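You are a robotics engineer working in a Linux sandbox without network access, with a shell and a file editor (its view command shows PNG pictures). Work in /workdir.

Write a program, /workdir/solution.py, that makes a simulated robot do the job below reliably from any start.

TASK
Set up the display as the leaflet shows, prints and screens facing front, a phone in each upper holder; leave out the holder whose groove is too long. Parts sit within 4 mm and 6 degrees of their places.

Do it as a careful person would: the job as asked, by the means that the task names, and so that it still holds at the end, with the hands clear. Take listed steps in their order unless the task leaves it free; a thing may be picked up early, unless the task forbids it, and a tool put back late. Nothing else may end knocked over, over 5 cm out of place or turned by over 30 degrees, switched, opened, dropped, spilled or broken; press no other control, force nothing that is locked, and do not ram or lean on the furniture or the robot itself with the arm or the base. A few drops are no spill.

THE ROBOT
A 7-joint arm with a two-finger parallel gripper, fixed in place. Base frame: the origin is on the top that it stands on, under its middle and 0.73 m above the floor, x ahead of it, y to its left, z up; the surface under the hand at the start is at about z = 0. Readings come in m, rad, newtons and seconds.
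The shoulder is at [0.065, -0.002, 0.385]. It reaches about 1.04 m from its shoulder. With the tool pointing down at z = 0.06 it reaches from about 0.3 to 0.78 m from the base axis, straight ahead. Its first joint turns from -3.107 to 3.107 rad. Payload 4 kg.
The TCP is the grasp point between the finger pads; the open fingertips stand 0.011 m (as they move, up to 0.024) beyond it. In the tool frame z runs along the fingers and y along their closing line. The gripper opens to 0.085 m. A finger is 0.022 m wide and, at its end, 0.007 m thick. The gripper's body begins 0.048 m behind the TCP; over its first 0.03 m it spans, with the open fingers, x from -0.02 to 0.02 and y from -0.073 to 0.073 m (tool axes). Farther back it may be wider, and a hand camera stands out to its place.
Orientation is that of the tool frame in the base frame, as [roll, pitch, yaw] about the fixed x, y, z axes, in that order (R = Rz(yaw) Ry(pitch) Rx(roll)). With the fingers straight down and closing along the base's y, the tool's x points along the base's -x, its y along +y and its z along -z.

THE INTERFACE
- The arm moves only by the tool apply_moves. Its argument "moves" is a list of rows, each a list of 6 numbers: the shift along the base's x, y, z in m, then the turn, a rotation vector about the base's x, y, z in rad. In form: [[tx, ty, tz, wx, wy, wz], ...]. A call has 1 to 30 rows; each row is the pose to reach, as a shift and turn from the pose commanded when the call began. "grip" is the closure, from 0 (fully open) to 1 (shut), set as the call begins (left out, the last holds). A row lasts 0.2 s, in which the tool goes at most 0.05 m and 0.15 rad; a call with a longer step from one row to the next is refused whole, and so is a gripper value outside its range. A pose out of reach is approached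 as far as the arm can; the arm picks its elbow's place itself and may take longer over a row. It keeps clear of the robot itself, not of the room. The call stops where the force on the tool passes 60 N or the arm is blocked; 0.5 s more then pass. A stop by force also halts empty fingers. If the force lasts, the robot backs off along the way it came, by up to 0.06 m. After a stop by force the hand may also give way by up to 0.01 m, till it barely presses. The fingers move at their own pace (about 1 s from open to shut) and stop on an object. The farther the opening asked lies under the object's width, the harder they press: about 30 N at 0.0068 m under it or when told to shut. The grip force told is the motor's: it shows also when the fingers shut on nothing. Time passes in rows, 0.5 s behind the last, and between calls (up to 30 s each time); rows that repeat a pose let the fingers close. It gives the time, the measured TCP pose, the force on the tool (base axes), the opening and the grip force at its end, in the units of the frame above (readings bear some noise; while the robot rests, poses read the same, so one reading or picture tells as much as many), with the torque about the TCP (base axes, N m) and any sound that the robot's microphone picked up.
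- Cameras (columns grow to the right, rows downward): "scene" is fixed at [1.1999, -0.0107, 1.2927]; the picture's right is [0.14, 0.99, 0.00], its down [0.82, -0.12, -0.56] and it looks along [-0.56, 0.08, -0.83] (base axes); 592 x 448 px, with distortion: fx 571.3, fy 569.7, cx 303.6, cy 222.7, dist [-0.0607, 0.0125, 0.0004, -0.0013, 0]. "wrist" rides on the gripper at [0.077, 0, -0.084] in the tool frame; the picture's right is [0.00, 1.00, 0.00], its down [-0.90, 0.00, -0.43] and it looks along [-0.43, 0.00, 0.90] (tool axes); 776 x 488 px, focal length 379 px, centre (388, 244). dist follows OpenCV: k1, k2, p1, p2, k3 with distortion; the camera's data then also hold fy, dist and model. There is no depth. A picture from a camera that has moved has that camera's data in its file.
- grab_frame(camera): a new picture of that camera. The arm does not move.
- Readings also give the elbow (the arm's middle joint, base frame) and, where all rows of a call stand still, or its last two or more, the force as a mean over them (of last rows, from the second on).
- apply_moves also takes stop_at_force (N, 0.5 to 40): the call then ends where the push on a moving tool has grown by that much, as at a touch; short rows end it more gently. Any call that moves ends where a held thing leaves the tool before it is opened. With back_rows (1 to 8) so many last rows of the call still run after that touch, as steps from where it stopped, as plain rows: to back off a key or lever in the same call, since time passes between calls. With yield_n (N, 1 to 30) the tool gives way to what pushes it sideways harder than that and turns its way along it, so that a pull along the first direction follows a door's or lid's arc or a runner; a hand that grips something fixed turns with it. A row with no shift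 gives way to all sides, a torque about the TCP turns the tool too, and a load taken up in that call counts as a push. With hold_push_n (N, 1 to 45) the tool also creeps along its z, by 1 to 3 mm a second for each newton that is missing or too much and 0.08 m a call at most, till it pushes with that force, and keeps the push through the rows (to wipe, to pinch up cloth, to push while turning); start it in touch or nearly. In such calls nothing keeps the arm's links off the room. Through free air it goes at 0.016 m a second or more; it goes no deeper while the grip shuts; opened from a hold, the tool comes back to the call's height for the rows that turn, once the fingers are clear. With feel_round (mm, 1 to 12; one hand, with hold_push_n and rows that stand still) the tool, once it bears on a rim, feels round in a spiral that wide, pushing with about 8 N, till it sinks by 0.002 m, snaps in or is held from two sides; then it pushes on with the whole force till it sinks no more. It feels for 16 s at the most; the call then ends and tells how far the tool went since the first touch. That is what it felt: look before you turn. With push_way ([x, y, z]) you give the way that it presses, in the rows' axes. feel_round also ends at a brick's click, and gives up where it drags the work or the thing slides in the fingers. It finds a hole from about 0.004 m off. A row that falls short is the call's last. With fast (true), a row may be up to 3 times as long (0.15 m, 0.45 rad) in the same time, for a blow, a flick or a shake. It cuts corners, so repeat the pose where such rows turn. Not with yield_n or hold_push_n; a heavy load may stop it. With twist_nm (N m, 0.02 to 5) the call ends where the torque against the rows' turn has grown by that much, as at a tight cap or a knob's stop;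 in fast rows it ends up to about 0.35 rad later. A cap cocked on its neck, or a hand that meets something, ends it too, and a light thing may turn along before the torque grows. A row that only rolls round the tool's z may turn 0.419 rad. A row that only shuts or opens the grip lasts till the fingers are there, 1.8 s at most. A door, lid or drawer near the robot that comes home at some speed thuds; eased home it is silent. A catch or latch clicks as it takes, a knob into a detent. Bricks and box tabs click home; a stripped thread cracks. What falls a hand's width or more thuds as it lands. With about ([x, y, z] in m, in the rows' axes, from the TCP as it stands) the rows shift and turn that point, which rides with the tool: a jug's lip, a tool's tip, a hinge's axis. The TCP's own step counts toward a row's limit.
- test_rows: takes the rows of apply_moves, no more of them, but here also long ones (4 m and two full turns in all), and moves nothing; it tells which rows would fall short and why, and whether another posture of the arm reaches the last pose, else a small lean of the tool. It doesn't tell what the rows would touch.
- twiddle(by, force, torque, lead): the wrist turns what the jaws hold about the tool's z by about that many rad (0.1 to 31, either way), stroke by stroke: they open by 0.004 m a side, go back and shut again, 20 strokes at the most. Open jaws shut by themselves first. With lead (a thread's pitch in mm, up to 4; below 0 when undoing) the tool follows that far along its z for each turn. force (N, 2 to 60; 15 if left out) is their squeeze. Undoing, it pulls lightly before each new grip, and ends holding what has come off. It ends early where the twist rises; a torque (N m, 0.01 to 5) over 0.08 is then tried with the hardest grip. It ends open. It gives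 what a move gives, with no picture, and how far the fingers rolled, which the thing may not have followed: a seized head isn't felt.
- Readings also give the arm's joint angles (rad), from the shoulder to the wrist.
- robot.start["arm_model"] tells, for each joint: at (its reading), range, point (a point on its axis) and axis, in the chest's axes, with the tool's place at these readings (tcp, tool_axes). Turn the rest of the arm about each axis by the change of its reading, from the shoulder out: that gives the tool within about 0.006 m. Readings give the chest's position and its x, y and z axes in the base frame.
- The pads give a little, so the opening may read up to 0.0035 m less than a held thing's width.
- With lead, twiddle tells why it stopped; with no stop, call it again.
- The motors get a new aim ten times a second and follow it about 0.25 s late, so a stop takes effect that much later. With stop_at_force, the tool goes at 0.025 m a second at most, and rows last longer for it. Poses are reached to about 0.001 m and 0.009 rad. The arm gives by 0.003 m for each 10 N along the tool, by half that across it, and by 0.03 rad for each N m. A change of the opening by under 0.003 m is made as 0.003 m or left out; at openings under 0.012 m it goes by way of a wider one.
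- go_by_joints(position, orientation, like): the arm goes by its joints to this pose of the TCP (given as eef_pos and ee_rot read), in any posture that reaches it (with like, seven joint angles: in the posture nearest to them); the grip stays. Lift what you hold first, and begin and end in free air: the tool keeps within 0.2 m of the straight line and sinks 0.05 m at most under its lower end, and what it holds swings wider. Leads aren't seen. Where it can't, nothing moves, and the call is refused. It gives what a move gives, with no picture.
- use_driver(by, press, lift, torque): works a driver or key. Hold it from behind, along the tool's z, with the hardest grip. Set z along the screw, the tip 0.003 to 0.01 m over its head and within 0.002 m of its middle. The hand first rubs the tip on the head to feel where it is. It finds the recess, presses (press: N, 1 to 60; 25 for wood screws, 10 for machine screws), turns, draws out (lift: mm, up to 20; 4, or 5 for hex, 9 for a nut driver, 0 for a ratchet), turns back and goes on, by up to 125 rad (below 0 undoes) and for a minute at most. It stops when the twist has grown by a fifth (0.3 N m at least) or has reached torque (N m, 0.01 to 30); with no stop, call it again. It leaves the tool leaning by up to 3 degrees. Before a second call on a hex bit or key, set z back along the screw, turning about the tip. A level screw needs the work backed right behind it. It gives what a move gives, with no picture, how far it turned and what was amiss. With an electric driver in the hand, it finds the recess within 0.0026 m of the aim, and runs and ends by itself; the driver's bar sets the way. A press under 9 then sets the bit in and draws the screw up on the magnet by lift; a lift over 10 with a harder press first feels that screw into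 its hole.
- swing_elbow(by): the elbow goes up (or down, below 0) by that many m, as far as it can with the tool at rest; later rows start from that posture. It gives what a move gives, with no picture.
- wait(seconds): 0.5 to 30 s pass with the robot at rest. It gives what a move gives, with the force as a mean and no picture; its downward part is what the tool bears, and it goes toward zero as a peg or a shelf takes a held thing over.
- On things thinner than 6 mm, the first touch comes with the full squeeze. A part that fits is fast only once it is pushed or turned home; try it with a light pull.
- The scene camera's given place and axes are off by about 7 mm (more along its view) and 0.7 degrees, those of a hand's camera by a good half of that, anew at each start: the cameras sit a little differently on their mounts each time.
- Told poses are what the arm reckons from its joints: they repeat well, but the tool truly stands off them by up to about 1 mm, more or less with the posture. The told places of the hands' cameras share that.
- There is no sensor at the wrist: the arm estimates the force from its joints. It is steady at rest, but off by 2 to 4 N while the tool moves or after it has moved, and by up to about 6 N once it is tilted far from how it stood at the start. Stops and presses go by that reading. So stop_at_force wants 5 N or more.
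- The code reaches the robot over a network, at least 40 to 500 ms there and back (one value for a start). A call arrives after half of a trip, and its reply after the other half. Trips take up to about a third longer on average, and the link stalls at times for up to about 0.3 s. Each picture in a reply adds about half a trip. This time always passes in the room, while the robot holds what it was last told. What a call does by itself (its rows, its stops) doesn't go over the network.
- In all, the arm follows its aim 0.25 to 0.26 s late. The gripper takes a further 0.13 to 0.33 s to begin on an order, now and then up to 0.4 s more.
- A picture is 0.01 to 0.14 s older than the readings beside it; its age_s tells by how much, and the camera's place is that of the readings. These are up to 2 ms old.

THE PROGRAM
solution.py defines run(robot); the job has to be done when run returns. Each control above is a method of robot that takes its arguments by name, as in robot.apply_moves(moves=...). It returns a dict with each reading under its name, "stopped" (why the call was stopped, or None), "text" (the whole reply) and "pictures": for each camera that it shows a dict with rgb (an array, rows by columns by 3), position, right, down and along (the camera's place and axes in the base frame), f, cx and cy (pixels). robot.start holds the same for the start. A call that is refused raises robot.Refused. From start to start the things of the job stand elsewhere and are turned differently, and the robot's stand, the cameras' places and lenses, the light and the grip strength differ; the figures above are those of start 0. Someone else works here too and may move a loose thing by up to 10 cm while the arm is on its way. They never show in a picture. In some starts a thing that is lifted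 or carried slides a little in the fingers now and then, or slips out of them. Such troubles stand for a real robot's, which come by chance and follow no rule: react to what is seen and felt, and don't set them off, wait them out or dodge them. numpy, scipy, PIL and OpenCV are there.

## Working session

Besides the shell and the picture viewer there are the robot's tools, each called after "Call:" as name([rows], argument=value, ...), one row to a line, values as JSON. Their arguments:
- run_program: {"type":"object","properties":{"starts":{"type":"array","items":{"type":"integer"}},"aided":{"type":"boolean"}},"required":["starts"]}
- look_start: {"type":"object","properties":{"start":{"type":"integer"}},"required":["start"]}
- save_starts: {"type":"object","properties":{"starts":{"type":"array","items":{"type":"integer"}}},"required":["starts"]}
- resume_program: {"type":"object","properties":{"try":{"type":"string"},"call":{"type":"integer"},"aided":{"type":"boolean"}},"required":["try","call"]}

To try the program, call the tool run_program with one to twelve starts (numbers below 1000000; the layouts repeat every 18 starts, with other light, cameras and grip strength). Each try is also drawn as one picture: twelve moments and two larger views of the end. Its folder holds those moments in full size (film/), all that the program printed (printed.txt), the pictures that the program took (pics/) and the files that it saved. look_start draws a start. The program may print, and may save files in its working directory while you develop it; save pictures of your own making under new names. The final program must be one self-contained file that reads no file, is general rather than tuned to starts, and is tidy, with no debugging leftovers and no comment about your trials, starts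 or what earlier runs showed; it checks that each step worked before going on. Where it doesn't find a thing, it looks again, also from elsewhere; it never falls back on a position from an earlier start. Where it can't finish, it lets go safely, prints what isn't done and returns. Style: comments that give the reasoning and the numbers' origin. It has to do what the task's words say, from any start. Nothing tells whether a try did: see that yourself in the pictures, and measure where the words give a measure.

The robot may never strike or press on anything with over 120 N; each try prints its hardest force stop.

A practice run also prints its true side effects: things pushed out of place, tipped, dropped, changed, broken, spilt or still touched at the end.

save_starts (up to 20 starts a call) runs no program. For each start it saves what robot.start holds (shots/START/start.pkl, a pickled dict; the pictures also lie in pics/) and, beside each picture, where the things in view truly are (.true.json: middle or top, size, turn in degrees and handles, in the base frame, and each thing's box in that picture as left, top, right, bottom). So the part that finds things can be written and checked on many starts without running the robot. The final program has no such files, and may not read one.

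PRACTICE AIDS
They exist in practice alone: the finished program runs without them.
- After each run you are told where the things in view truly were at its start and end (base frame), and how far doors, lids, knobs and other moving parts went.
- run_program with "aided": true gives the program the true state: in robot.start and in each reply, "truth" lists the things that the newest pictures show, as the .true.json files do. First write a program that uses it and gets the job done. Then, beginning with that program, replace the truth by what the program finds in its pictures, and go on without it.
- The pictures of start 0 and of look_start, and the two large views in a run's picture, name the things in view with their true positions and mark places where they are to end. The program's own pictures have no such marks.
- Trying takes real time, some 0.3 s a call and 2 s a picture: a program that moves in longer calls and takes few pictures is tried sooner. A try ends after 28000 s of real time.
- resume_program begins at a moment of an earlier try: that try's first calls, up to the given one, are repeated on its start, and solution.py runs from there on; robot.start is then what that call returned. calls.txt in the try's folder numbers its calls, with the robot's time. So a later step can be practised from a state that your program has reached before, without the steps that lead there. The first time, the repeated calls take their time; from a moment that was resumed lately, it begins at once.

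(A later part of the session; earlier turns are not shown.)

```bash
cd /workdir; cat dev/src/30_vision.py
```

```text
# --------------------------------------------------------------------------------- vision

# The camera's told place on the tool (x to the picture's right, y down, z along the view).
TOLD_MOUNT = pose((77, 0, -85), (0, -25.5, 0)) @ pose(turn=(0, 0, 90))


class View:
    """A picture of the hand's camera, with the pose and opening of the hand that took it."""

    def __init__(self, picture, opening, mount, balance=(1, 1, 1)):
        self.rgb = cv2.GaussianBlur(picture["rgb"].astype(np.float32), (0, 0), 0.6) * np.float32(balance)
        self.focal, self.centre = picture["f"], np.array([picture["cx"], picture["cy"]])
        told = np.eye(4)
        axes = np.column_stack([picture["right"], picture["down"], picture["along"]])
        told[:3, :3] = Rotation.from_matrix(axes).as_matrix()
        told[:3, 3] = np.array(picture["position"]) * 1000
        self.tool = told @ inv(TOLD_MOUNT)
        self.camera = self.tool @ mount
        self.fingers = solids_of(hand_shape(opening), self.tool)[:6]
        self.strengths, self.glazes, self.wood, self.load = {}, {}, [], []

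    def project(self, points):
        """Pixels of points in the base frame; what is behind the camera lands far outside."""
        local = put(inv(self.camera), points)
        return self.focal * local[..., :2] / np.maximum(local[..., 2:], 1) + self.centre

    def shows(self, pixels, border=6):
        return ((pixels > border) & (pixels < np.array(self.rgb.shape[1::-1]) - 1 - border)).all(-1)

    def cover(self, solids, grow=0):
        """The pixels that the solids cover."""
        mask = np.zeros(self.rgb.shape[:2], np.uint8)
        for solid in solids:
            pixels = np.clip(self.project(solid.corners), -20000, 20000)
            cv2.fillConvexPoly(mask, cv2.convexHull(np.round(pixels * 16).astype(np.int32)), 1, shift=4)
        return cv2.dilate(mask, np.ones((2 * grow + 1,) * 2, np.uint8)) > 0

    def image(self, glaze):
        """What edges are sought in: the picture, or its likeness to a holder's glaze."""
        return np.dstack([self.glaze(glaze) * 40 + 100] * 3) if glaze else self.rgb

    def edge_strengths(self, glaze):
        """For each of eight directions, how clear an edge is at each pixel (0 to 1)."""
        if glaze not in self.strengths:
            smooth = cv2.GaussianBlur(self.image(glaze), (0, 0), 1.0)
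            level = cv2.blur(smooth.mean(2), (9, 9)) + (150 if glaze else 25)
            dx, dy = (cv2.Sobel(smooth, cv2.CV_32F, i, 1 - i) / 8 for i in (1, 0))
            xx, xy, yy = (dx * dx).sum(2), (dx * dy).sum(2), (dy * dy).sum(2)
            self.strengths[glaze] = []
            for angle in np.arange(8) * np.pi / 8:
                c, s = np.float32(np.cos(angle)), np.float32(np.sin(angle))
                across = np.sqrt(np.abs(c * c * xx + 2 * c * s * xy + s * s * yy))
                along = np.sqrt(np.abs(s * s * xx - 2 * c * s * xy + c * c * yy))
                self.strengths[glaze].append(np.tanh(np.maximum(across - along, 0) / level * 16))
        return self.strengths[glaze]

    def glaze(self, colour):
        """How much each pixel looks like the colour: from -1 on wood over 0 on grey to 1.

        Ratios of the channels don't change with shade. Grey and all kinds of wood lie on one
        line in them; yellow is on one side of it, red and purple are on the other.
        """
        if colour not in self.glazes:
            level = np.log(self.rgb + 6)
            red, blue = level[..., 0] - level[..., 1], level[..., 2] - level[..., 1]
            aside, grey = red + 0.58 * blue, np.tanh((0.11 - np.hypot(red, blue)) / 0.04)
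            if colour == "white":
                lit = level[..., 1] - np.percentile(level[::4, ::4, 1], 85) + 0.9    # felt is darker
                likeness = np.minimum(grey, np.tanh(lit / 0.15))
                likeness[~self.cover(self.wood) & (likeness > 0)] *= 0.1             # the table is grey too
                likeness = cv2.morphologyEx(likeness, cv2.MORPH_OPEN, np.ones((3, 3), np.uint8))
            else:
                margin = {"yellow": np.minimum(-aside - 0.07, red + 0.03), "red": np.minimum(aside - 0.2, 0.12 - blue),
                          "purple": np.minimum(aside - 0.2, blue - 0.05)}[colour]
                likeness = np.maximum(np.tanh(margin / 0.06), (grey - 1) / 2)        # glare is grey
            self.glazes[colour] = cv2.morphologyEx(likeness, cv2.MORPH_CLOSE, np.ones((5, 5), np.uint8))
        return self.glazes[colour]


class Samples(namedtuple("Samples", "points pixels normals kinds weights")):
    """Points of a shape in its own frame, and where and which way they lie in a picture."""

    def only(self, chosen):
        return Samples(*(column[chosen] for column in self))


def edge_samples(view, shape, where):
    points = put(where, shape.edges[:, :3])
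    pixels = view.project(points)
    along = view.project(put(where, shape.edges[:, :3] + shape.edges[:, 3:6])) - pixels
    length = norm(along, axis=1)
    normals = np.c_[-along[:, 1], along[:, 0]] / np.maximum(length, 0.25)[:, None]
    # Where a pad's wall faces the camera, the felt's edge and the rim can't be told apart.
    wall = ((pixels - view.project(points - (0, 0, PAD_DEPTH))) * normals).sum(1)
    seen = view.shows(pixels) & (length > 0.25) & ((shape.edges[:, 6] != FELT) | (wall < 0.8))
    seen[seen] = ~hidden(points[seen], view.camera[:3, 3], solids_of(shape, where))
    return Samples(shape.edges[:, :3], pixels, normals, *shape.edges[:, 6:].T).only(seen)


def outline_samples(view, shape, where):
    points, normals = [], []
    for corners in shape.corners:
        pixels = view.project(put(where, corners)).astype(np.float32)
        ring = cv2.convexHull(pixels, returnPoints=False)[:, 0]
        for start, end in zip(ring, np.roll(ring, -1)):
            side = pixels[end] - pixels[start]
            count = int(min(norm(side) / 4 + 0.7, 25))
            for share in (np.arange(count) + 0.5) / max(count, 1):
                points.append(corners[start] + share * (corners[end] - corners[start]))
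                normals.append(np.array([-side[1], side[0]]) / norm(side))
    points, normals = np.reshape(points, (-1, 3)), np.reshape(normals, (-1, 2))
    pixels = view.project(put(where, points))
    seen = view.shows(pixels)
    beside = np.round(pixels[seen] - 2.5 * normals[seen]).astype(int)
    seen[seen] = ~view.cover(solids_of(shape, where))[beside[:, 1], beside[:, 0]]
    return Samples(points, pixels, normals, np.full(len(points), STEP), np.ones(len(points))).only(seen)


def visible(view, part, where, others):
    """The samples of the part's edges, or of a holder's outline, that nothing hides."""
    samples = (outline_samples if part.glaze else edge_samples)(view, part.shape, where)
    return samples.only(~hidden(put(where, samples.points), view.camera[:3, 3], view.fingers + view.load + others))


def crowded(pixels, normals, limit=3.0):
    """Which samples have a second edge so close beside them that the two blur into one."""
    offset = pixels[None] - pixels[:, None]
    across = np.abs((offset * normals[:, None]).sum(2))
    return ((across > 0.4) & (across < limit) & (norm(offset, axis=2) < 9)
            & (np.abs(normals @ normals.T) > 0.95)).any(1)


def snap(image, pixels, normals, kinds, reach):
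    """How far along each normal the clearest edge of its kind lies, and whether there is one."""
    step, span = 0.25, 3
    offsets = np.arange(-reach - 3, reach + 3.01, step)
    tangents = np.c_[normals[:, 1], -normals[:, 0]]
    profile = 0
    for shift in (-1.5, -0.5, 0.5, 1.5):
        at = (pixels + shift * tangents)[:, None] + offsets[:, None] * normals[:, None]
        profile = profile + cv2.remap(image, at.astype(np.float32), None, cv2.INTER_CUBIC,
                                      borderMode=cv2.BORDER_REPLICATE) / 4
    # Wood is bright in red and green; felt and shade are not, even where they glare.
    bright = profile[..., :2].sum(2) * 0.8

    def at(values, shift):
        return values[:, 11 + shift:len(offsets) - 11 + shift]

    rise = at(bright, span) - at(bright, -span)
    ridge = at(bright, 0) - (at(bright, 10) + at(bright, -10)) / 2
    change = norm(at(profile, span) - at(profile, -span), axis=2)
    strength = np.choose(kinds.astype(int)[:, None], [change, rise, ridge, rise])
    offsets = offsets[11:-11]
    peak = (strength[:, 1:-1] >= strength[:, :-2]) & (strength[:, 1:-1] >= strength[:, 2:])
    nearness = 1 - 0.5 * (offsets[1:-1] / reach) ** 2
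    index = (strength[:, 1:-1] * peak * nearness).argmax(1) + 1
    rows = np.arange(len(index))
    before, top, after = (strength[rows, index + k] for k in (-1, 0, 1))
    between = np.clip((before - after) / np.minimum(2 * (before - 2 * top + after), -1e-6), -1, 1)
    return offsets[index] + step * between, peak[rows, index - 1] & (top > 1.5 + 0.04 * profile.mean((1, 2)))


def match(view, part, where, others, reach):
    """The part's samples that are found in the picture, at their pixels there, and all tried."""
    tried = visible(view, part, where, others)
    if not part.glaze:
        tried = tried.only(~crowded(tried.pixels, tried.normals))
    if not len(tried.points):
        return tried, tried
    shift, found = snap(view.image(part.glaze), tried.pixels, tried.normals, tried.kinds, reach)
    return tried._replace(pixels=tried.pixels + shift[:, None] * tried.normals).only(found), tried


def slopes(view, frame, points, pixels, normals):
    """The matched points' misses in pixels, and how a twist in `frame` changes them."""
    to_camera = inv(view.camera) @ frame
    local = put(to_camera, points)
    flat = local[:, :2] / local[:, 2:]
    misses = ((view.focal * flat + view.centre - pixels) * normals).sum(1)
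    pull = np.c_[normals, -(normals * flat).sum(1)] * view.focal / local[:, 2:] @ to_camera[:3, :3]
    return misses, np.c_[pull, np.radians(np.cross(points, pull))]


Fit = namedtuple("Fit", "offset share count")


def refine(views, frames, part, guess, others, spread, start=np.zeros(6), reaches=(4, 2.5, 1.5)):
    """Fits the part to the views, in each of which it stands near `frame @ guess`.

    The frame is the hand for a held part, and the expected pose for one that stands.
    `spread` tells how far the part may be off along and about the frame's axes.
    Gives the twist found, the share of the edges that agree with it, and their samples' number.
    """
    spread, offset = np.maximum(spread, 1e-3), np.array(start, float)
    if part.glaze:                                  # its bumps are up to 1 mm high
        distance = norm((frames[0] @ guess - views[0].camera)[:3, 3])
        reaches = np.multiply(reaches, 1 + 0.7 * views[0].focal / distance)
    for reach in reaches:
        found, tried = zip(*[match(view, part, frame @ untwist(offset) @ guess, others, reach)
                             for view, frame in zip(views, frames)])
        if sum(len(each.points) for each in found) < 8:
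            return Fit(offset, 0, 0)
        for _ in range(4):
            parts = [slopes(view, frame @ untwist(offset), put(guess, each.points), each.pixels, each.normals)
                     for view, frame, each in zip(views, frames, found)]
            misses, rates = (np.concatenate(column) for column in zip(*parts))
            # Seen from near, the drawing's own error of 0.15 mm outweighs the picture's.
            weight = 1 / (1 + (misses / (reach / 3.5)) ** 2) / (0.5 + 0.25 * (rates[:, :3] ** 2).sum(1))
            step = np.linalg.solve(rates.T * weight @ rates + np.diag(spread ** -2.0),
                                   -rates.T @ (weight * misses) - offset / spread ** 2)
            offset = twist(untwist(offset) @ untwist(step))
    found, tried = (np.concatenate([each.weights for each in column]) for column in (found, tried))
    agree = np.abs(misses + rates @ step) < reach * 0.5 + 0.15 * norm(rates[:, :3], axis=1)
    return Fit(offset, found[agree].sum() / tried.sum(), len(tried))


def lattice(spans, steps):
    """All twists within the spans, at these steps."""
    return np.array(list(product(*[np.arange(-(span // step), span // step + 0.5) * step
                                   for span, step in zip(spans, steps)])))


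def search(view, frame, part, guess, others, twists, slack=2, keep=3):
    """The twists at which the part's edges lie best on the picture's, within `slack` pixels."""
    samples = visible(view, part, frame @ guess, others)
    if len(samples.points) < 8:
        return []
    samples = samples.only(np.searchsorted(np.cumsum(samples.weights) / samples.weights.sum(), np.arange(0.005, 1, 0.01)))
    points = put(guess, samples.points)
    direction = np.round(np.arctan2(*samples.normals.T[::-1]) / np.pi * 8).astype(int) % 8
    kernel = np.ones((2 * slack + 1,) * 2, np.uint8)
    maps = np.array([cv2.blur(cv2.dilate(each, kernel), (3, 3)) for each in view.edge_strengths(part.glaze)])
    turns = Rotation.from_rotvec(np.radians(twists[:, 3:])).as_matrix()
    pixels = view.project(put(frame, points @ turns.transpose(0, 2, 1) + twists[:, None, :3]))
    inside = view.shows(pixels, 1)
    column, row = np.where(inside[..., None], pixels + 0.5, 0).astype(int).transpose(2, 0, 1)
    score = np.where(inside, maps[direction, row, column], 0.3).mean(1)
    best = []
    for _ in range(keep):
        index = score.argmax()
        best.append(twists[index])
        score[norm(pixels - pixels[index], axis=2).mean(1) < 2 * slack] = -1
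    return best


def fit(views, frames, part, guess, others, near, far, twists, margin):
    """The fit near the guess, unless one at another of the twists is better by the margin."""
    best = refine(views, frames, part, guess, others, near)
    needed = best.share + margin
    if needed < 1:
        for start in search(views[-1], frames[-1], part, guess, others, twists, keep=4):
            if (other := refine(views, frames, part, guess, others, far, start)).share > needed:
                best, needed = other, other.share
    return best


def calibrate(views, part, poses):
    """The camera's true place on the tool, and the plinth's pose, from views of the plinth.

    `poses` are the plinth's as fitted to each view alone. The views are taken with the hand
    turned different ways, so they agree only with the true mount. Each view may also be off
    by the arm's own error, about 0.5 mm and 0.05 degrees.
    """
    matches = [match(view, part, where, [], 2)[0][:3] for view, where in zip(views, poses)]
    mount = inv(views[0].tool) @ views[0].camera
    plinth = pose((*poses[0][:2, 3], BOARD_TOP), (0, 0, heading_of(poses[0])))
    spread = np.r_[[8] * 3, [1] * 3, 50, 50, 0.2, 0.02, 0.02, 10, ([0.5] * 3 + [0.05] * 3) * len(views)]
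    offset = np.zeros(len(spread))
    for scale in (50, 10, 2, 0.6, 0.6, 0.6):
        normal, pull = np.diag(spread ** -2.0), -offset / spread ** 2
        where = plinth @ untwist(offset[6:12])
        for k, (view, (points, pixels, normals)) in enumerate(zip(views, matches)):
            own = slice(12 + 6 * k, 18 + 6 * k)
            view.camera = view.tool @ untwist(offset[own]) @ mount @ untwist(offset[:6])
            rates = np.zeros((len(points), len(spread)))
            misses, rates[:, 6:12] = slopes(view, where, points, pixels, normals)
            for columns, frame in ((slice(0, 6), view.camera), (own, view.tool)):
                rates[:, columns] = -slopes(view, frame, put(inv(frame) @ where, points), pixels, normals)[1]
            weight = 1 / (1 + (misses / scale) ** 2)
            normal += rates.T * weight @ rates
            pull -= rates.T @ (weight * misses)
        offset += np.linalg.solve(normal, pull)
    mount = mount @ untwist(offset[:6])
    for view in views:
        view.camera = view.tool @ mount
    return mount, plinth @ untwist(offset[6:12])


def from_above(view, image, height, middle, size, scale):
    """The image as a map of the plane z = height round `middle`, and where it is known."""
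    steps = (np.arange(size) - (size - 1) / 2) * scale
    x, y = np.meshgrid(middle[0] + steps, middle[1] + steps)
    pixels = view.project(np.dstack([x, y, np.full_like(x, height)])).astype(np.float32)
    free = np.ones(image.shape[:2], np.float32)
    free[int(image.shape[0] * 0.6):] = 0                      # the fingers' part of the picture
    free[:int(image.shape[0] * 0.8), int(view.centre[0] - 100):int(view.centre[0] + 100)] = 1
    return (cv2.remap(image, pixels, None, cv2.INTER_LINEAR),
            cv2.remap(free, pixels, None, cv2.INTER_NEAREST) > 0, np.dstack([x, y]))


def spot_deck(view, size, pad_x, pad_y, count=3):
    """Likely poses of the plinth or the shelf: orange wood with two grey pads at their distance."""
    scale, top = 4, BOARD_TOP + size[2]
    smooth = cv2.GaussianBlur(view.rgb, (0, 0), 1.5)
    warmth = (smooth[..., 0] - smooth[..., 2]) / (smooth[..., 0] + smooth[..., 2] + 60)
    eye, along = view.camera[:3, 3], view.camera[:3, 2]
    warmth, known, places = from_above(view, warmth, top, eye + along * (top - eye[2]) / along[2], 300, scale)
    warmth[~known] = np.median(warmth[known])
    half = 42
    x, y = np.meshgrid(*[np.arange(-half, half + 1.0) * scale] * 2)
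    found = []
    for heading in range(0, 360, 4):
        u, v = put(pose(turn=(0, 0, -heading)), np.dstack([x, y, 0 * x])).transpose(2, 0, 1)[:2]
        wood = (np.abs(u) < size[0] / 2) & (np.abs(v) < size[1] / 2)
        pads = (np.abs(np.abs(u) - pad_x) < PAD[0] / 2) & (np.abs(v - pad_y) < PAD[1] / 2)
        rim = wood & (np.abs(np.abs(u) - pad_x) < PAD[0] / 2 + 25) & (np.abs(v - pad_y) < PAD[1] / 2 + 25) & ~pads
        # Each pad has to stand out by itself, so the weaker of the two counts.
        score = np.minimum(*[cv2.filter2D(warmth, -1, np.float32((rim & side) / (rim & side).sum()
                                                                 - (pads & side) / (pads & side).sum()))
                             for side in (u < 0, u > 0)])
        row, column = np.unravel_index(score.argmax(), score.shape)
        found.append((score[row, column], pose((*places[row, column], BOARD_TOP), (0, 0, heading))))
    best = []
    for _, where in sorted(found, key=lambda entry: -entry[0]):
        if all(apart(where, other)[0] > 30 or apart(where, other)[1] > 15 for other in best):
            best.append(where)
    return best[:count]


def spot_colour(views, colour, middle, count):
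    """Likely places of holders: where all views that show a spot see the colour there."""
    scale, total, weight = 4, 0, 0.3
    for view in views:
        likeness, known, places = from_above(view, view.glaze(colour), BOARD_TOP + 20, middle, 300, scale)
        total, weight = total + likeness * known, weight + known
    score = cv2.GaussianBlur(np.float32(total / weight), (0, 0), 15 / scale)
    found = []
    while len(found) < count and score.max() > 0.2:
        place = places[np.unravel_index(score.argmax(), score.shape)]
        found.append(pose((*place, BOARD_TOP)))
        score[norm(places - place, axis=2) < 50] = -1
    return found


def evidence(view, colour, where, others):
    """The likeness to the colour, but 0 where the fingers or other things are in front."""
    eye = view.camera[:3, 3]
    nearer = [solid for solid in others
              if solid.radius < 120 and norm(solid.middle - eye) < norm(where[:3, 3] - eye) - 30]
    return view.glaze(colour) * ~view.cover(view.fingers + nearer, 2)


def search_outline(views, colour, shape, guesses, others, span=18):
    """For each guess, the shift along the table at which the shape covers most of the colour."""
    shifts = lattice((span, span, 0), (2, 2, 1))
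    maps = [cv2.copyMakeBorder(evidence(view, colour, guesses[0], others), *[80] * 4, cv2.BORDER_CONSTANT)
            for view in views]
    found = []
    for guess in guesses:
        solids, score = solids_of(shape, guess), np.zeros(len(shifts))
        middle = np.mean([solid.middle for solid in solids], axis=0)
        for view, likeness in zip(views, maps):
            cover = view.cover(solids).astype(np.uint8)
            x, y, width, height = cv2.boundingRect(cover)
            if width:
                sums = cv2.matchTemplate(likeness[y:y + height + 160, x:x + width + 160],
                                         np.float32(cover[y:y + height, x:x + width]), cv2.TM_CCORR)
                column, row = np.clip(view.project(middle + shifts) - view.project(middle) + 80.5, 0, 160).astype(int).T
                score += sums[row, column]
        found.append((score.max(), pose(shifts[score.argmax()]) @ guess))
    return [where for _, where in sorted(found, key=lambda entry: -entry[0])]


def covered(views, colour, shape, where, others):
    """The sum of the evidence under the shape, and the number of pixels that bear on it."""
    values = np.concatenate([evidence(view, colour, where, others)[view.cover(solids_of(shape, where))]
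                             for view in views])
    return values.sum(), np.count_nonzero(values)
```

```bash
cd /workdir; cat dev/src/40_arm.py dev/src/50_parts.py
```

```text
# ------------------------------------------------------------------------------------ arm

class Arm:
    """Moves the hand by rows, and keeps track of where it is and of how the wrist is wound."""

    def __init__(self, robot):
        self.robot = robot
        self.read(robot.start)
        self.aim = self.at                      # where the last command should bring the hand
        model = robot.start["arm_model"]
        chest = np.array(robot.start["chest position"])
        shoulder, elbow, wrist, tcp = ((np.array(point) + chest) * 1000
                                       for point in (*model["point"][1::2], model["tcp"]))
        self.shoulder = shoulder
        self.upper_arm, self.forearm, self.hand = norm(elbow - shoulder), norm(wrist - elbow), norm(tcp - wrist)
        bend = model["range"][3][1]
        self.least_reach = np.sqrt(self.upper_arm ** 2 + self.forearm ** 2
                                   + 2 * self.upper_arm * self.forearm * np.cos(bend))
        self.mount, self.balance = TOLD_MOUNT, np.ones(3)

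    def read(self, reply):
        self.at = np.eye(4)
        self.at[:3, :3] = Rotation.from_euler("xyz", reply["ee_rot"]).as_matrix()
        self.at[:3, 3] = np.array(reply["eef_pos"]) * 1000
        self.opening = reply["width"] * 1000
        self.force = np.array(reply["force"])
        self.joints = np.degrees(reply["joint angles"])
        self.stopped = reply["stopped"]

    def polar(self, tool):
        """Azimuth and radius of the wrist, the TCP's height, the hand's lean and its spin.

        Lean and spin count from the radial direction; at spin 0 the camera is on the far
        side and the last joint in the middle of its range.
        """
        wrist = tool[:3, 3] - self.hand * tool[:3, 2] - self.shoulder
        azimuth = np.degrees(np.arctan2(wrist[1], wrist[0]))
        local = pose(turn=(0, 0, -azimuth)) @ tool
        axis = np.cross((0, 0, 1), -local[:3, 2])
        lean = axis / max(norm(axis), 1e-9) * (180 - tilt_of(local))
        return np.array([azimuth, norm(wrist[:2]), tool[2, 3], *lean[:2], heading_of(pose(turn=-lean) @ local)])

    def from_polar(self, azimuth, radius, height, lean_x, lean_y, spin):
        tool = pose(turn=(0, 0, azimuth)) @ pose((radius, 0, 0), (lean_x, lean_y, 0)) @ pointing_down(spin)
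        tool[:3, 3] += self.shoulder + self.hand * tool[:3, 2]
        tool[2, 3] = height
        return tool

    def ease(self, tool):
        """How well the arm reaches the pose: the margin, in mm, to being folded or stretched."""
        reach = norm(tool[:3, 3] - self.hand * tool[:3, 2] - self.shoulder)
        return min(reach - self.least_reach, self.upper_arm + self.forearm - 12 - reach)

    def arc(self, start, end):
        """Poses round the shoulder from start to end; the wrist turns the way that unwinds it."""
        first, last = self.polar(start), self.polar(end)
        q = self.joints
        heading = q[0] - q[2] * np.cos(np.radians(q[1])) - q[4] * np.cos(np.radians(q[1] + q[3])) + q[6]
        wound = heading - self.polar(self.at)[0]
        if abs(first[5]) > 100:
            first[5] = wound + wrapped(first[5] - wound)
        if abs(last[5]) > 170 and abs(first[5]) > 100:
            last[5] = first[5] + wrapped(last[5] - first[5])
        change = np.abs(last - first)
        length = np.radians(change[0]) * max(first[1], last[1]) + change[1] + change[2]
        count = int(max(length / 25, (change[0] + change[3] + change[4] + change[5]) / 6)) + 1
        return [self.from_polar(*(first + (last - first) * k / count)) for k in range(1, count + 1)]

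    @staticmethod
    def straight(start, end, step=25):
        distance, angle = apart(start, end)
        count = int(max(distance / step, angle / 5)) + 1
        turn = twist(inv(start) @ end)[3:]
        poses = [start @ pose(turn=turn * k / count) for k in range(1, count + 1)]
        for k, each in enumerate(poses, 1):
            each[:3, 3] = start[:3, 3] + (end[:3, 3] - start[:3, 3]) * k / count
        return poses

    def rows(self, poses):
        """The poses as shifts and turns from the aim; the turns run on past half a circle."""
        rows, last = [], np.zeros(3)
        for each in poses:
            turn = Rotation.from_matrix(each[:3, :3] @ self.aim[:3, :3].T).as_rotvec()
            other = turn * (1 - 2 * np.pi / max(norm(turn), 1e-9))
            last = min(turn, other, key=lambda vector: norm(vector - last))
            rows.append([float(value) for value in (*(each[:3, 3] - self.aim[:3, 3]) / 1000, *last)])
        return rows

    def follow(self, poses, opening=None, touching=False, **options):
        """Runs through the poses. Returns whether it got to the last one.

        In free air, half of the remaining error is put down to the arm's sag and lag, and
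        is made up for in the next move.
        """
        if opening is not None:
            options["grip"] = float(np.clip(1 - opening / FULL_OPENING, 0, 1))
        for first in range(0, len(poses), 26):
            chunk = poses[first:first + 26]
            self.read(self.robot.apply_moves(moves=self.rows(chunk), **options))
            self.aim = chunk[-1]
            distance, angle = apart(self.aim, self.at)
            if self.stopped or distance > 4 or angle > 2.5:
                self.aim = self.at
                return False
        if not touching:
            self.aim = self.aim @ untwist(twist(inv(self.aim) @ self.at) / 2)
        return True

    def go(self, end, step=25, **options):
        return self.follow(self.straight(self.aim, end, step), **options)

    def can_follow(self, poses):
        """Asks the robot whether it could run through the poses without meeting itself."""
        some = [poses[int(round(k))] for k in np.linspace(0, len(poses) - 1, min(len(poses), 30))]
        try:
            return "would fall short" not in self.robot.test_rows(moves=self.rows(some))
        except self.robot.Refused:
            return False

    def grip(self, opening):
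        """Sets the opening and waits for the fingers, which take up to 1.8 s."""
        self.follow([self.aim], opening=opening, touching=True)
        for _ in range(3):
            before = self.opening
            self.follow([self.aim], touching=True)
            if abs(self.opening - before) < 0.3:
                break

    def look(self):
        picture = self.robot.grab_frame(camera="wrist")["pictures"]["wrist"]
        return View(picture, self.opening, self.mount, self.balance)

    def viewpoint(self, target, distance, heading, pitch=0):
        """The hand's pose that shows the target a little above the picture's middle, clear of
        the fingers. With a pitch of 25 degrees the camera looks straight down."""
        tool = pointing_down(heading) @ pose(turn=(0, pitch, 0))
        camera = tool @ self.mount
        tool[:3, 3] = target - put(camera, (0, -0.17 * distance, distance))
        return tool


# ------------------------------------------------------------------------ parts and grasps

Grasp = namedtuple("Grasp", "tool width cost")          # `tool` is in the part's frame
Step = namedtuple("Step", "part base place depth")      # `place` is in the base part's frame


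def grasp_at(point, beyond, width, heading, front=0, right=0, cost=0):
    """Pads on the point and fingertips `beyond` it. An upright hand is the best."""
    tool = pose(point) @ pointing_down(heading, front, right) @ pose((0, 0, beyond - fingertip(width)))
    return Grasp(tool, width, cost + (front ** 2 + right ** 2) / 300)


def plate_grasps(size, hold, beyond):
    """Across x, `hold` below the top. Closing that way, the hand may lean away from the robot."""
    return [grasp_at((0, 0, size[2] - hold), beyond, size[0], heading, front, 0, heading > 0)
            for heading in (-90, 90) for front in range(-24, 49, 6)]


def holder_grasps():
    """By the flat ends, at the middle or at either roll, or else over both rolls."""
    ends = [grasp_at((0, y, z), beyond, HOLDER_WIDTH, heading, front, 0, cost + (heading > 0) / 2)
            for y, z, beyond, cost in ((10, 18, 11, 0), (20, 20, 12, 0.3), (-26, 15, 6, 3), (-29, 15, 2, 5))
            for heading in (-90, 90) for front in range(-24, 49, 6)]
    # The line through both rolls' axes rises by 9 degrees.
    rolls = [grasp_at((x, 0, 17), 6 - abs(right) / 8, HOLDER_LENGTH, heading, front, right, 2 + abs(x) / 12)
             for x in (0, -12, 12) for heading in (0, 180) for front in (4, 9, 13)
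             for right in (0, -10, 10, -20, 20, -30, 30, -40, 40, -47, 47, -54, 54)]
    return ends + rolls


def shelf_grasps():
    """By the sign's block, with the tips' corners 3 mm above the shelf."""
    return [grasp_at((x, 0, SHELF_SIZE[2] + 3 + 11 * abs(np.sin(np.radians(right)))), 0, SIGN_BLOCK[1],
                     heading, 0, right, abs(x) / 10)
            for x in (0, -25, 25) for heading in (0, 180) for right in range(-40, 41, 5)]


GRASPS = {RISER: plate_grasps(RISER_SIZE, 14, 14), SIGN: plate_grasps(SIGN_SIZE, 14, 14),
          TILE: plate_grasps(TILE_SIZE, 7, 7), PHONE: plate_grasps(PHONE_SIZE, 16, 16),
          HOLDER: holder_grasps(), SHELF: shelf_grasps()}


class Part:
    """A thing and where it is; if it rests on another part, it keeps its place on that."""

    def __init__(self, name, shape, where, base=None, colour=None):
        self.name, self.shape, self.colour = name, shape, colour
        self.base, self.place, self.lost = base, where, False
        self.glaze = colour if shape in (HOLDER, LONG_HOLDER) else None

    @property
    def where(self):
        return self.base.where @ self.place if self.base else self.place

    @where.setter
    def where(self, where):
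        self.place = inv(self.base.where) @ where if self.base else where


class Obstacles:
    """Parts as they stand now, to measure gaps to."""

    def __init__(self, parts):
        self.solids = [solid for part in parts for solid in solids_of(part.shape, part.where)]
        self.points = np.concatenate([put(part.where, part.shape.skin) for part in parts])

    def gap(self, shape, where, enough=20):
        """How near the shape comes to any of them; corners count on both sides."""
        points = put(where, shape.skin)
        least = clearance(points, self.solids, enough)
        near = ((self.points > points.min(0) - least) & (self.points < points.max(0) + least)).all(1)
        return clearance(self.points[near], solids_of(shape, where), least) if near.any() else least


def backed_off(tool, by):
    return tool @ pose((0, 0, -by))
```

```bash
cd /workdir; cat dev/src/60_job.py
```

```text
# -------------------------------------------------------------------------------- the job

APPROACH = 50           # the open hand's straight way to and from a part, along the fingers
SQUEEZE = 8             # an opening this far under a part's width gives the full 30 N
TOUCH = 8               # N; the force reading alone wanders by 4 N in a move
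HOVER = 10              # a part is measured this far above its slot
PHONE_LEAN = 20         # the angle at which a phone comes to rest in a holder
COLOURS = ("yellow", "purple", "white", "red")


class Job:
    def __init__(self, robot):
        self.arm = Arm(robot)
        self.parts = [Part("robot", ROBOT, np.eye(4))]
        self.plinth = self.board = None
        self.load = self.held = self.grasp = None       # the part in the fingers, its pose in the tool

    def add(self, *arguments, **options):
        self.parts.append(Part(*arguments, **options))
        return self.parts[-1]

    def around(self, *parts):
        return Obstacles([other for other in self.parts if other not in (*parts, self.load)])

    # ---- moving

    def route(self, end, opening):
        """Poses up, round and down to `end`, as low as leaves room to everything."""
        arm, room, start = self.arm, self.around(), self.arm.aim
        bodies = [(hand_shape(opening), np.eye(4), 15)]
        if self.load:
            bodies.append((self.load.shape, self.held, 25))          # it may slide down

        def free(poses):
            return all(arm.ease(tool) > 0 and all(room.gap(shape, tool @ at, margin + 1) > margin
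                                                  for shape, at, margin in bodies) for tool in poses)

        direct = arm.arc(start, end)
        if free([start] + direct):
            return direct
        for height in np.arange(max(start[2, 3], end[2, 3]), 560, 25):
            up, over = (raised(tool, height - tool[2, 3]) for tool in (start, end))
            across = [up] + arm.arc(up, over)
            if free(across):
                return arm.straight(start, up) + across + [over] + arm.straight(over, end)
        raise Trouble("there is no free way for the hand")

    def follow(self, poses, **options):
        """Moves, and makes sure that the load is still in the fingers. Tells if it got there."""
        arrived = self.arm.follow(poses, **options)
        if self.load and not arrived:
            self.arm.follow([self.arm.aim] * 3, touching=True)      # empty fingers close further
        if self.load and self.arm.opening < self.grasp.width - 5:
            self.load.base, self.load.place = None, self.arm.at @ self.held
            self.load.lost, self.load = True, None
            raise Trouble("it slipped out of the fingers")
        return arrived

    def go(self, end, step=25, **options):
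        return self.follow(self.arm.straight(self.arm.aim, end, step), **options)

    def travel(self, end, opening=None):
        poses = self.route(end, max(opening or 0, self.arm.opening))
        if not self.follow(poses + [end], opening=opening):
            raise Trouble(f"the hand was held up on its way ({self.arm.stopped})")

    def look(self):
        view = self.arm.look()
        if self.board:
            view.wood = solids_of(BOARD, self.board.where)[:1]
        if self.load:
            view.load = solids_of(self.load.shape, view.tool @ self.held)
        return view

    def look_at(self, target, distance, spin, pitch=10):
        """A picture of the target; at spin 0 the camera is on the side away from the robot."""
        outward = np.degrees(np.arctan2(*(target - self.arm.shoulder)[1::-1]))
        while self.arm.ease(tool := self.arm.viewpoint(target, distance, outward + spin, pitch)) < 15 and pitch > -30:
            distance, pitch = distance + 10, pitch - 5
        self.travel(tool, FULL_OPENING)
        return self.look()

    # ---- finding

    def locate(self, part, views, guess, near, far=None, span=(6, 6, 0, 0, 0, 3)):
        """The standing part's pose near the guess, and the share of its edges that bear it out."""
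        twists = lattice(span, (1.5, 1.5, 1.5, 1, 1, 1.5))
        offset, share, count = fit(views, [guess] * len(views), part, np.eye(4), self.around(part).solids,
                                   near, far or near, twists, 0.1 if far else 0.03)
        note('fit', part.name, offset, share, count, items=[(part, guess @ untwist(offset))], views=views) #DBG
        return guess @ untwist(offset), share if count > 15 else 0

    def spot_plinth(self, view):
        """The plinth's pose as this view shows it, or None."""
        part, twists = Part("plinth", PLINTH, np.eye(4)), lattice((12, 12, 12, 0, 0, 4), (3, 3, 4, 1, 1, 1))
        for guess in spot_deck(view, PLINTH_SIZE, LOWER_X, LOWER_PAD_Y):
            for start in search(view, guess, part, np.eye(4), [], twists, 3, 1):
                offset, share, count = refine([view], [guess], part, np.eye(4), [], (10, 10, 10, 1, 1, 3), start,
                                              (7, 4, 2.5, 1.5))
                note('plinth', offset, share, count) #DBG
                # Turned by half a circle the pads still fit, but only two thirds of all edges.
                if share > 0.8 and count > 200:
                    return guess @ untwist(offset)
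        return None

    def find_plinth(self):
        """Sweeps the table from above everything, then calibrates the camera on the plinth."""
        arm = self.arm
        arm.go(raised(arm.aim, max(350 - arm.aim[2, 3], 0)))
        for radius, azimuth in product((380, 560), (25, -15, 60, -55, 100)):
            where = self.spot_plinth(self.look_at(put(pose(turn=(0, 0, azimuth)), (radius, 0, 30)), 480, 0, 15))
            if where is not None:
                break
        else:
            raise Trouble("the plinth is not to be seen")
        self.plinth = self.add("plinth", PLINTH, pose((*where[:2, 3], BOARD_TOP), (0, 0, heading_of(where))))
        self.board = self.add("ware board", BOARD, self.plinth.where @ pose((0, -PLINTH_Y, 0)))
        self.add("table and leaflet", ROOM, pose((0, PLINTH_Y, 0)), self.board)
        views, poses = [], []
        for x, spin in ((0, -110), (-150, 0), (150, 0), (0, 110), (60, 55), (-60, -55), (0, 0)):
            view = self.look_at(put(self.plinth.where, (x, -25, PLINTH_SIZE[2])), 300, spin)
            if (where := self.spot_plinth(view)) is not None:
                views.append(view), poses.append(where)
            if len(views) == 4:
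                break
        else:
            raise Trouble("the camera can't be calibrated on the plinth")
        arm.mount, self.plinth.where = calibrate(views, self.plinth, poses)
        self.board.where = self.plinth.where @ pose((0, -PLINTH_Y, 0))
        # The bare ware board before the plinth is the colour chart: against grey it has
        # 12 % more red than green and 17 % less blue.
        strip = solids_of(Shape().block((0, -160, -1), (280, 50, 1), 100), self.plinth.where)
        wood = np.median(np.concatenate([view.rgb[view.cover(strip) & ~view.cover(view.fingers, 5)]
                                         for view in views]), axis=0)
        arm.balance = wood[1] / wood * (1.12, 1, 0.83)
        note('mount', twist(inv(TOLD_MOUNT) @ arm.mount), twist(self.plinth.where), arm.balance) #DBG

    def fit_holder(self, colour, views, guess, others):
        """The holder, short or long and any way round, that covers the colour best near the guess."""
        results = []
        for shape in (HOLDER, LONG_HOLDER):
            part = Part(f"{colour} holder", shape, guess, colour=colour)
            turned = [guess @ pose(turn=(0, 0, angle)) for angle in range(0, 360, 15)]
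            best, second = search_outline(views, colour, shape, turned, others)[:2]
            for where in (best, second, best @ pose(turn=(0, 0, 180))):
                offset, share, _ = refine(views, [where] * len(views), part, np.eye(4), others, (10, 10, 0.3, 0.1, 0.1, 10))
                total, pixels = covered(views, colour, shape, where @ untwist(offset), others)
                results.append((total, total / max(pixels, 1), share, shape, where @ untwist(offset)))
        total, fill, share, shape, where = max(results, key=lambda result: result[0])
        note('holder', colour, shape is HOLDER, fill, share, twist(inv(self.plinth.where) @ where), [int(r[0]) for r in results]) #DBG
        return (total, shape, where) if fill > 0.4 and share > 0.6 else None

    def find_holders(self, middle, turn=0):
        """Looks round the point from three sides, and notes each holder that lies loose there."""
        views = [self.look_at(middle, 360, spin + turn) for spin in (80, 0, -80)]
        for colour in COLOURS:
            known = {part.shape: part for part in self.parts if part.glaze == colour}
            loose = [part for part in known.values() if part.base is None]
            if known and not loose:
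                continue
            others = self.around(*[part for part in self.parts if part.glaze and part.base is None]).solids
            found = [self.fit_holder(colour, views, guess, others) for guess in spot_colour(views, colour, middle, 3)]
            taken = []
            for _, shape, where in sorted(filter(None, found), key=lambda entry: -entry[0]):
                if any(shape is other or apart(where, place)[0] < 45 for other, place in taken):
                    continue
                taken.append((shape, where))
                if shape not in known:
                    self.add(f"{colour} holder", shape, where, colour=colour)
                elif known[shape].base is None:
                    known[shape].where, known[shape].lost = where, False

    def find_shelf(self, shelf, middle, spin=0):
        view = self.look_at(middle, 400, spin)
        fits = [self.locate(shelf, [view], guess, (10, 10, 10, 10, 10, 5), span=(9, 9, 0, 0, 0, 4.5))
                for guess in spot_deck(view, SHELF_SIZE, UPPER_X, UPPER_PAD_Y)]
        where, share = max(fits, key=lambda entry: entry[1])
        if share > 0.7:                 # wrong poses get less than 0.5
            shelf.where, shelf.lost = where, False
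        return view

    def refind(self, part):
        """Looks for a part that isn't where it was, first there and then farther around."""
        last = np.array([*part.where[:2, 3], BOARD_TOP + 20])
        for shift, turn in (((0, 0), 0), ((0, 0), 40), ((120, 0), 0), ((-120, 0), 0), ((0, -120), 0), ((0, 120), 0)):
            middle = last + self.board.where[:3, :2] @ shift
            if part.glaze:
                self.find_holders(middle, turn)
            elif part.shape is SHELF:
                self.find_shelf(part, middle, turn)
            else:
                [self.look_at(middle, 330, spin) for spin in (70, 0, -70)]
                raise GiveUp("plate lost")
            if not part.lost:
                return
        raise GiveUp("it is not to be found")

    def survey(self):
        """Finds all the parts. Returns the leaflet's steps."""
        plinth, board = self.plinth, self.board
        risers = [self.add("riser", RISER, pose((x, y, 0)), board) for x, y in RISER_RACKS]
        sign = self.add("sign", SIGN, pose((*SIGN_RACK, 0)), board)
        tiles = [self.add("name tile", TILE, pose((x, y, 0)), board) for x, y in TILE_RACKS]
        phones = [self.add("phone", PHONE, pose((x, y, 0)), board) for x, y in PHONE_RACKS]

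        for x, y in ((300, -50), (300, -110), (380, 20), (-330, -50), (0, -100)):
            self.find_holders(put(board.where, (x, y, 20)))
            holders = {part.colour: part for part in self.parts if part.shape is HOLDER}
            if len(holders) == len(COLOURS):
                break
        else:
            raise Trouble("not all the holders are to be found")

        shelf = Part("shelf", SHELF, board.where @ pose((-330, -20, 0)))
        shelf.lost = True
        view = self.find_shelf(shelf, put(shelf.where, (0, 0, 20)))
        if shelf.lost:
            self.refind(shelf)
        self.parts.append(shelf)

        covers = [view.cover(solids_of(TILE, tile.where)) for tile in tiles]
        colours = max(permutations(COLOURS), key=lambda order: sum(view.glaze(colour)[cover].mean()
                                                                   for colour, cover in zip(order, covers)))
        for tile, colour in zip(tiles, colours):
            tile.name, tile.colour = f"{colour} name tile", colour
        tiles = dict(zip(colours, tiles))
        note('tiles', colours) #DBG

        low, high = PLINTH_SIZE[2], SHELF_SIZE[2]
        foot = low - RISER_DEPTH
        steps = [Step(riser, plinth, pose((side * RISER_X, RISER_Y, foot)), RISER_DEPTH)
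                 for riser, side in zip(risers[::-1], (1, -1))]
        steps += [Step(shelf, plinth, pose((0, RISER_Y, foot + RISER_SIZE[2])), PEG[1]),
                  Step(sign, shelf, pose((0, 0, high + SIGN_BLOCK[2] - SIGN_DEPTH)), SIGN_DEPTH)]
        places = [("yellow", shelf, -UPPER_X, UPPER_PAD_Y, UPPER_TILE_Y, high),
                  ("purple", shelf, UPPER_X, UPPER_PAD_Y, UPPER_TILE_Y, high),
                  ("white", plinth, -LOWER_X, LOWER_PAD_Y, LOWER_TILE_Y, low),
                  ("red", plinth, LOWER_X, LOWER_PAD_Y, LOWER_TILE_Y, low)]
        steps += [Step(holders[colour], base, pose((x, y, top - PAD_DEPTH)), PAD_DEPTH)
                  for colour, base, x, y, _, top in places]
        steps += [Step(tiles[colour], base, pose((x, y, top - TILE_DEPTH)), TILE_DEPTH)
                  for colour, base, x, _, y, top in places]
        steps += [Step(phone, holders[colour], pose((0, -10, 6.5), (-PHONE_LEAN, 0, 0)), 22)
                  for phone, colour in zip(phones, ("yellow", "purple"))]
        return steps

    # ---- planning

    def strain(self, tool):
        """The cost of working at this pose, from the arm's reach and the wrist's twist."""
        ease = min(self.arm.ease(raised(tool, by)) for by in (0, 40, 80))
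        spin = abs(self.arm.polar(tool)[5])
        return max(25 - ease, 0) / 8 + max(spin - 110, 0) / 20 if ease > 3 and spin < 172 else np.inf

    @staticmethod
    def tightness(room, tool, opening):
        """The cost of the hand's straight way to this pose and up from it, from the gaps left."""
        gap = 8
        for each in (tool, backed_off(tool, 20), backed_off(tool, APPROACH), raised(tool, 20), raised(tool, 50)):
            if (gap := room.gap(hand_shape(opening), each, gap)) < 1.5:
                return np.inf
        return (8 - gap) / 2

    def choose_grasp(self, part, start, end, limit=np.inf):
        """The cheapest grasp that takes the part from start to end, and its cost."""
        room, best = self.around(part), (None, limit)
        rough = [(grasp.cost + self.strain(start @ grasp.tool) + self.strain(end @ grasp.tool), grasp)
                 for grasp in GRASPS[part.shape]]
        for cost, grasp in sorted(rough, key=lambda entry: entry[0]):
            for where, spare in ((end, 5), (start, 9)):
                if cost < best[1]:
                    cost += self.tightness(room, where @ grasp.tool, min(grasp.width + spare, FULL_OPENING))
            if cost < best[1]:
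                best = grasp, cost
        return best

    def free_spots(self, part, turns):
        """Poses on the ware board with the most room round them, for a part that stands by itself."""
        room, spots = self.around(part, self.board), []
        racks = Obstacles([self.board]).solids[1:]
        inner = 175 - np.abs(part.shape.skin[:, :2]).max()
        for x, y, turn in product(range(-390, 391, 30), np.arange(-inner, inner + 1, 27), turns):
            where = self.board.where @ pose((x, y, 0), (0, 0, turn))
            above = raised(where, 30)   # off the table, which is among the obstacles
            gap = min(room.gap(part.shape, above, 35), clearance(put(where, part.shape.skin), racks + room.solids[1:], 35))
            if gap > 8:
                spots.append((gap - norm(where[:2, 3] - part.where[:2, 3]) / 50, where))
        return [where for _, where in sorted(spots, key=lambda spot: -spot[0])]

    # ---- handling

    def take(self, part, goal):
        """Grips the part in a way that also suits the goal."""
        arm = self.arm
        for _ in range(4):
            grasp, cost = self.choose_grasp(part, part.where, goal)
            if grasp is None:
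                raise Trouble("no grasp suits both places")
            note('grasp', part.name, cost, twist(grasp.tool)[:3], heading_of(grasp.tool), 180 - tilt_of(grasp.tool)) #DBG
            self.travel(backed_off(part.where @ grasp.tool, APPROACH), min(grasp.width + 9, FULL_OPENING))
            # In its rack or slot, a plate may lean by its play.
            lean = 5 if part.shape in (SIGN, PHONE) else 0
            where, share = self.locate(part, [self.look()], part.where, (3, 3, 0.2, 0.3, 0.3, 2),
                                       (4, 4, 0.2, 0.3 + lean, 0.3, 3), (6, 6, 0, lean, 0, 3))
            if share < 0.55:
                part.lost = True
                raise Trouble("it is not where it was")
            distance, angle = apart(part.where, where)
            part.where = where
            if distance < 4 and angle < 4:
                break
        tool = part.where @ grasp.tool
        arm.go(backed_off(tool, APPROACH - 10))
        if not arm.go(tool, 4, stop_at_force=TOUCH):
            self.withdraw()
            part.lost = True
            raise Trouble("the fingers met something on their way down")
        arm.grip(grasp.width - SQUEEZE)
        note('gripped', arm.opening, arm.force, twist(inv(tool) @ arm.at)) #DBG
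        if not -4 < arm.opening - grasp.width < 2:
            arm.grip(min(grasp.width + 9, FULL_OPENING))
            self.withdraw()
            part.lost = True
            raise Trouble("the fingers did not close on it")
        self.load, self.held, self.grasp = part, inv(grasp.tool), grasp

    def lift(self):
        if not self.go(raised(self.arm.aim, 45), 8):
            raise Trouble("it would not lift")

    def withdraw(self):
        self.arm.go(backed_off(self.arm.aim, APPROACH), 8)

    def release(self, base):
        part, self.load = self.load, None
        part.base = base
        part.where = self.arm.at @ self.held
        self.arm.grip(min(self.grasp.width + 5, FULL_OPENING))
        self.withdraw()

    def measure_load(self, views):
        """Fits the held part to the pictures. If it has slid between the pads, then downward."""
        part = self.load
        down = -views[-1].tool[2, :3]
        upright = pose(turn=(0, np.degrees(np.arctan2(down[0], down[2])), 0))
        for view in views:
            view.load = []
        # Seen edge-on, a riser doesn't show a swing; gripped at its middle, it has none.
        swing = 0 if part.shape is RISER else 8
        twists = lattice((swing / 4, 0, 9, 0, swing, 0), (1,) * 6) + (0, 0, 8, 0, 0, 0)
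        offset, share, count = fit(views, [view.tool @ upright for view in views], part, inv(upright) @ self.held,
                                   self.around().solids, (0.5, 0.5, 0.4, 0.25, 0.25, 0.3),
                                   (0.5 + swing / 6, 0.5, 10, 0.25, 0.3 + swing / 4, 0.3), twists, 0.25 if part.glaze else 0.15)
        self.held = upright @ untwist(offset) @ inv(upright) @ self.held
        for view in views:
            view.load = solids_of(part.shape, view.tool @ self.held)
        note('held', part.name, offset, share, count, items=[(part, views[-1].tool @ self.held)], views=views[-1:]) #DBG

    def sight(self, step):
        """Measures the load and its slot in the same two pictures, so the camera's errors cancel."""
        deck = step.base.base if step.base.glaze else step.base
        # A riser hides its own slot from the camera, so that is seen from beside it first.
        aside = -30 * np.sign(step.place[0, 3]) if step.part.shape is RISER else 0
        hover = raised(step.base.where @ step.place, step.depth + HOVER)
        beside = raised(hover @ pose((aside, 0, 0)), 16) @ inv(self.held)
        if apart(self.arm.aim, beside)[0] > 60:
            self.travel(beside)
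        else:
            self.go(raised(self.arm.aim, beside[2, 3] - self.arm.aim[2, 3]), 8)
            self.go(beside, 8)
        views = [self.look()]
        self.measure_load(views)
        self.go(hover @ inv(self.held), 8)
        views.append(self.look())
        self.measure_load(views[1:])
        deck.where, _ = self.locate(deck, views, deck.where, (2, 2, 0.5, 0.1, 0.1, 0.5), span=(3, 3, 0, 0, 0, 0))

    def peck(self, step, tries):
        """Lowers the load on its slot again and again, each time where it is likeliest to go in."""
        arm, goal, axes = self.arm, step.base.where @ step.place, step.base.where[:3, :3]
        shifts = lattice((3, 3, 0), (0.2, 0.2, 1))
        side, square = int(np.sqrt(len(shifts))), norm(shifts, axis=1) ** 2
        chance = np.exp(-square / 0.6) + 0.1 * np.exp(-square / 3)
        for _ in range(tries):
            shift = shifts[cv2.GaussianBlur(chance.reshape(side, side), (0, 0), 2.2).argmax()]
            aim = pose(axes @ shift) @ goal @ inv(self.held)
            self.follow([raised(aim, step.depth + 3)] * 2, touching=True)
            self.go(raised(aim, -5), 1.5, touching=True, stop_at_force=TOUCH)
            miss = axes.T @ ((arm.at @ self.held)[:3, 3] - goal[:3, 3])
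            note('down', shift, miss, twist(inv(goal) @ arm.at @ self.held)[3:], arm.force, bool(arm.stopped)) #DBG
            if miss[2] < max(step.depth / 4, 3.5):
                return True
            chance *= 1 - 0.95 * np.exp(-(((shifts - miss)[:, :2] / 0.55) ** 4).sum(1))
        return False

    def set_down(self, where):
        """Stands the load on the ware board."""
        self.travel(raised(where, 30) @ inv(self.held))
        self.go(raised(where, -8) @ inv(self.held), 2, touching=True, stop_at_force=TOUCH)
        part = self.load
        self.release(None)
        part.where = where

    def restage(self, part, goal, cost):
        """Moves the part to a spot from which a clearly better grasp takes it to the goal."""
        best = None, cost - 3
        for where in self.free_spots(part, range(0, 360, 90))[:40:3]:
            _, onward = self.choose_grasp(part, where, goal, best[1])
            grasp, there = self.choose_grasp(part, part.where, where, 20)
            if grasp and max(onward, there) < best[1]:
                best = where, max(onward, there)
        note('restage', part.name, cost, best[1], None if best[0] is None else twist(inv(self.board.where) @ best[0])) #DBG
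        if best[0] is not None:
            self.take(part, best[0])
            self.lift()
            self.set_down(best[0])

    def error_of(self, step, views):
        """Measures a part that has been put in. Returns how far its middle and its axes are off."""
        part = step.part
        lean = 6 if part.shape in (SIGN, PHONE) else 0
        where, share = self.locate(part, views, part.where, (1.5, 1.5, 0.5, 0.4, 0.3, 1), (3, 3, 3, 1 + lean, 1, 2),
                                   (3, 3, 3, lean, 0, 0))
        if share < 0.5:
            part.lost = True
            raise Trouble("it is not to be seen in its place")
        part.where = where
        middle = pose((0, 0, part.shape.skin[:, 2].max() / 2))
        note('rests', part.name, twist(inv(step.place @ middle) @ part.place @ middle)) #DBG
        return apart(step.place @ middle, part.place @ middle)

    def put_in(self, step):
        part, goal = step.part, step.base.where @ step.place
        if part.lost:
            self.refind(part)
        if part.glaze and (cost := self.choose_grasp(part, part.where, goal)[1]) > 10:
            self.restage(part, goal, cost)
        self.take(part, goal)
        self.lift()
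        for tries in (4, 6, 10):
            self.sight(step)
            if self.peck(step, tries):
                return self.release(step.base)
        raise GiveUp("it would not go into its place")

    def settle(self, step):
        """Sets a part right that is in its slot but leans, without taking it out."""
        goal = step.base.where @ step.place
        self.take(step.part, goal)
        self.go(raised(goal, 0.5) @ inv(self.held), 1.5, touching=True, stop_at_force=2 * TOUCH)
        self.release(step.base)

    def do(self, step):
        """Carries out a step until a picture shows that it has worked."""
        action = self.put_in
        for _ in range(5):
            try:
                action(step)
                distance, angle = self.error_of(step, [self.look()])
                if distance < 2.8 and angle < 3.5:
                    return
                action = self.settle if distance < 6 and angle < 8 else self.put_in
            except Trouble as trouble:
                print(f"{step.part.name}: {trouble}")
                note('TROUBLE', step.part.name, trouble) #DBG
                if self.load:
                    raise GiveUp(str(trouble))
                action = self.put_in
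        raise GiveUp("it does not stay in its place")


def run(robot):
    job = Job(robot)
    job.find_plinth()
    for step in job.survey():
        try:
            job.do(step)
        except GiveUp as trouble:
            print('GIVE UP', step.part.name, trouble)
            job.look()
            job.arm.go(raised(job.arm.aim, 60))
            job.look()
            return
    print("done")
```

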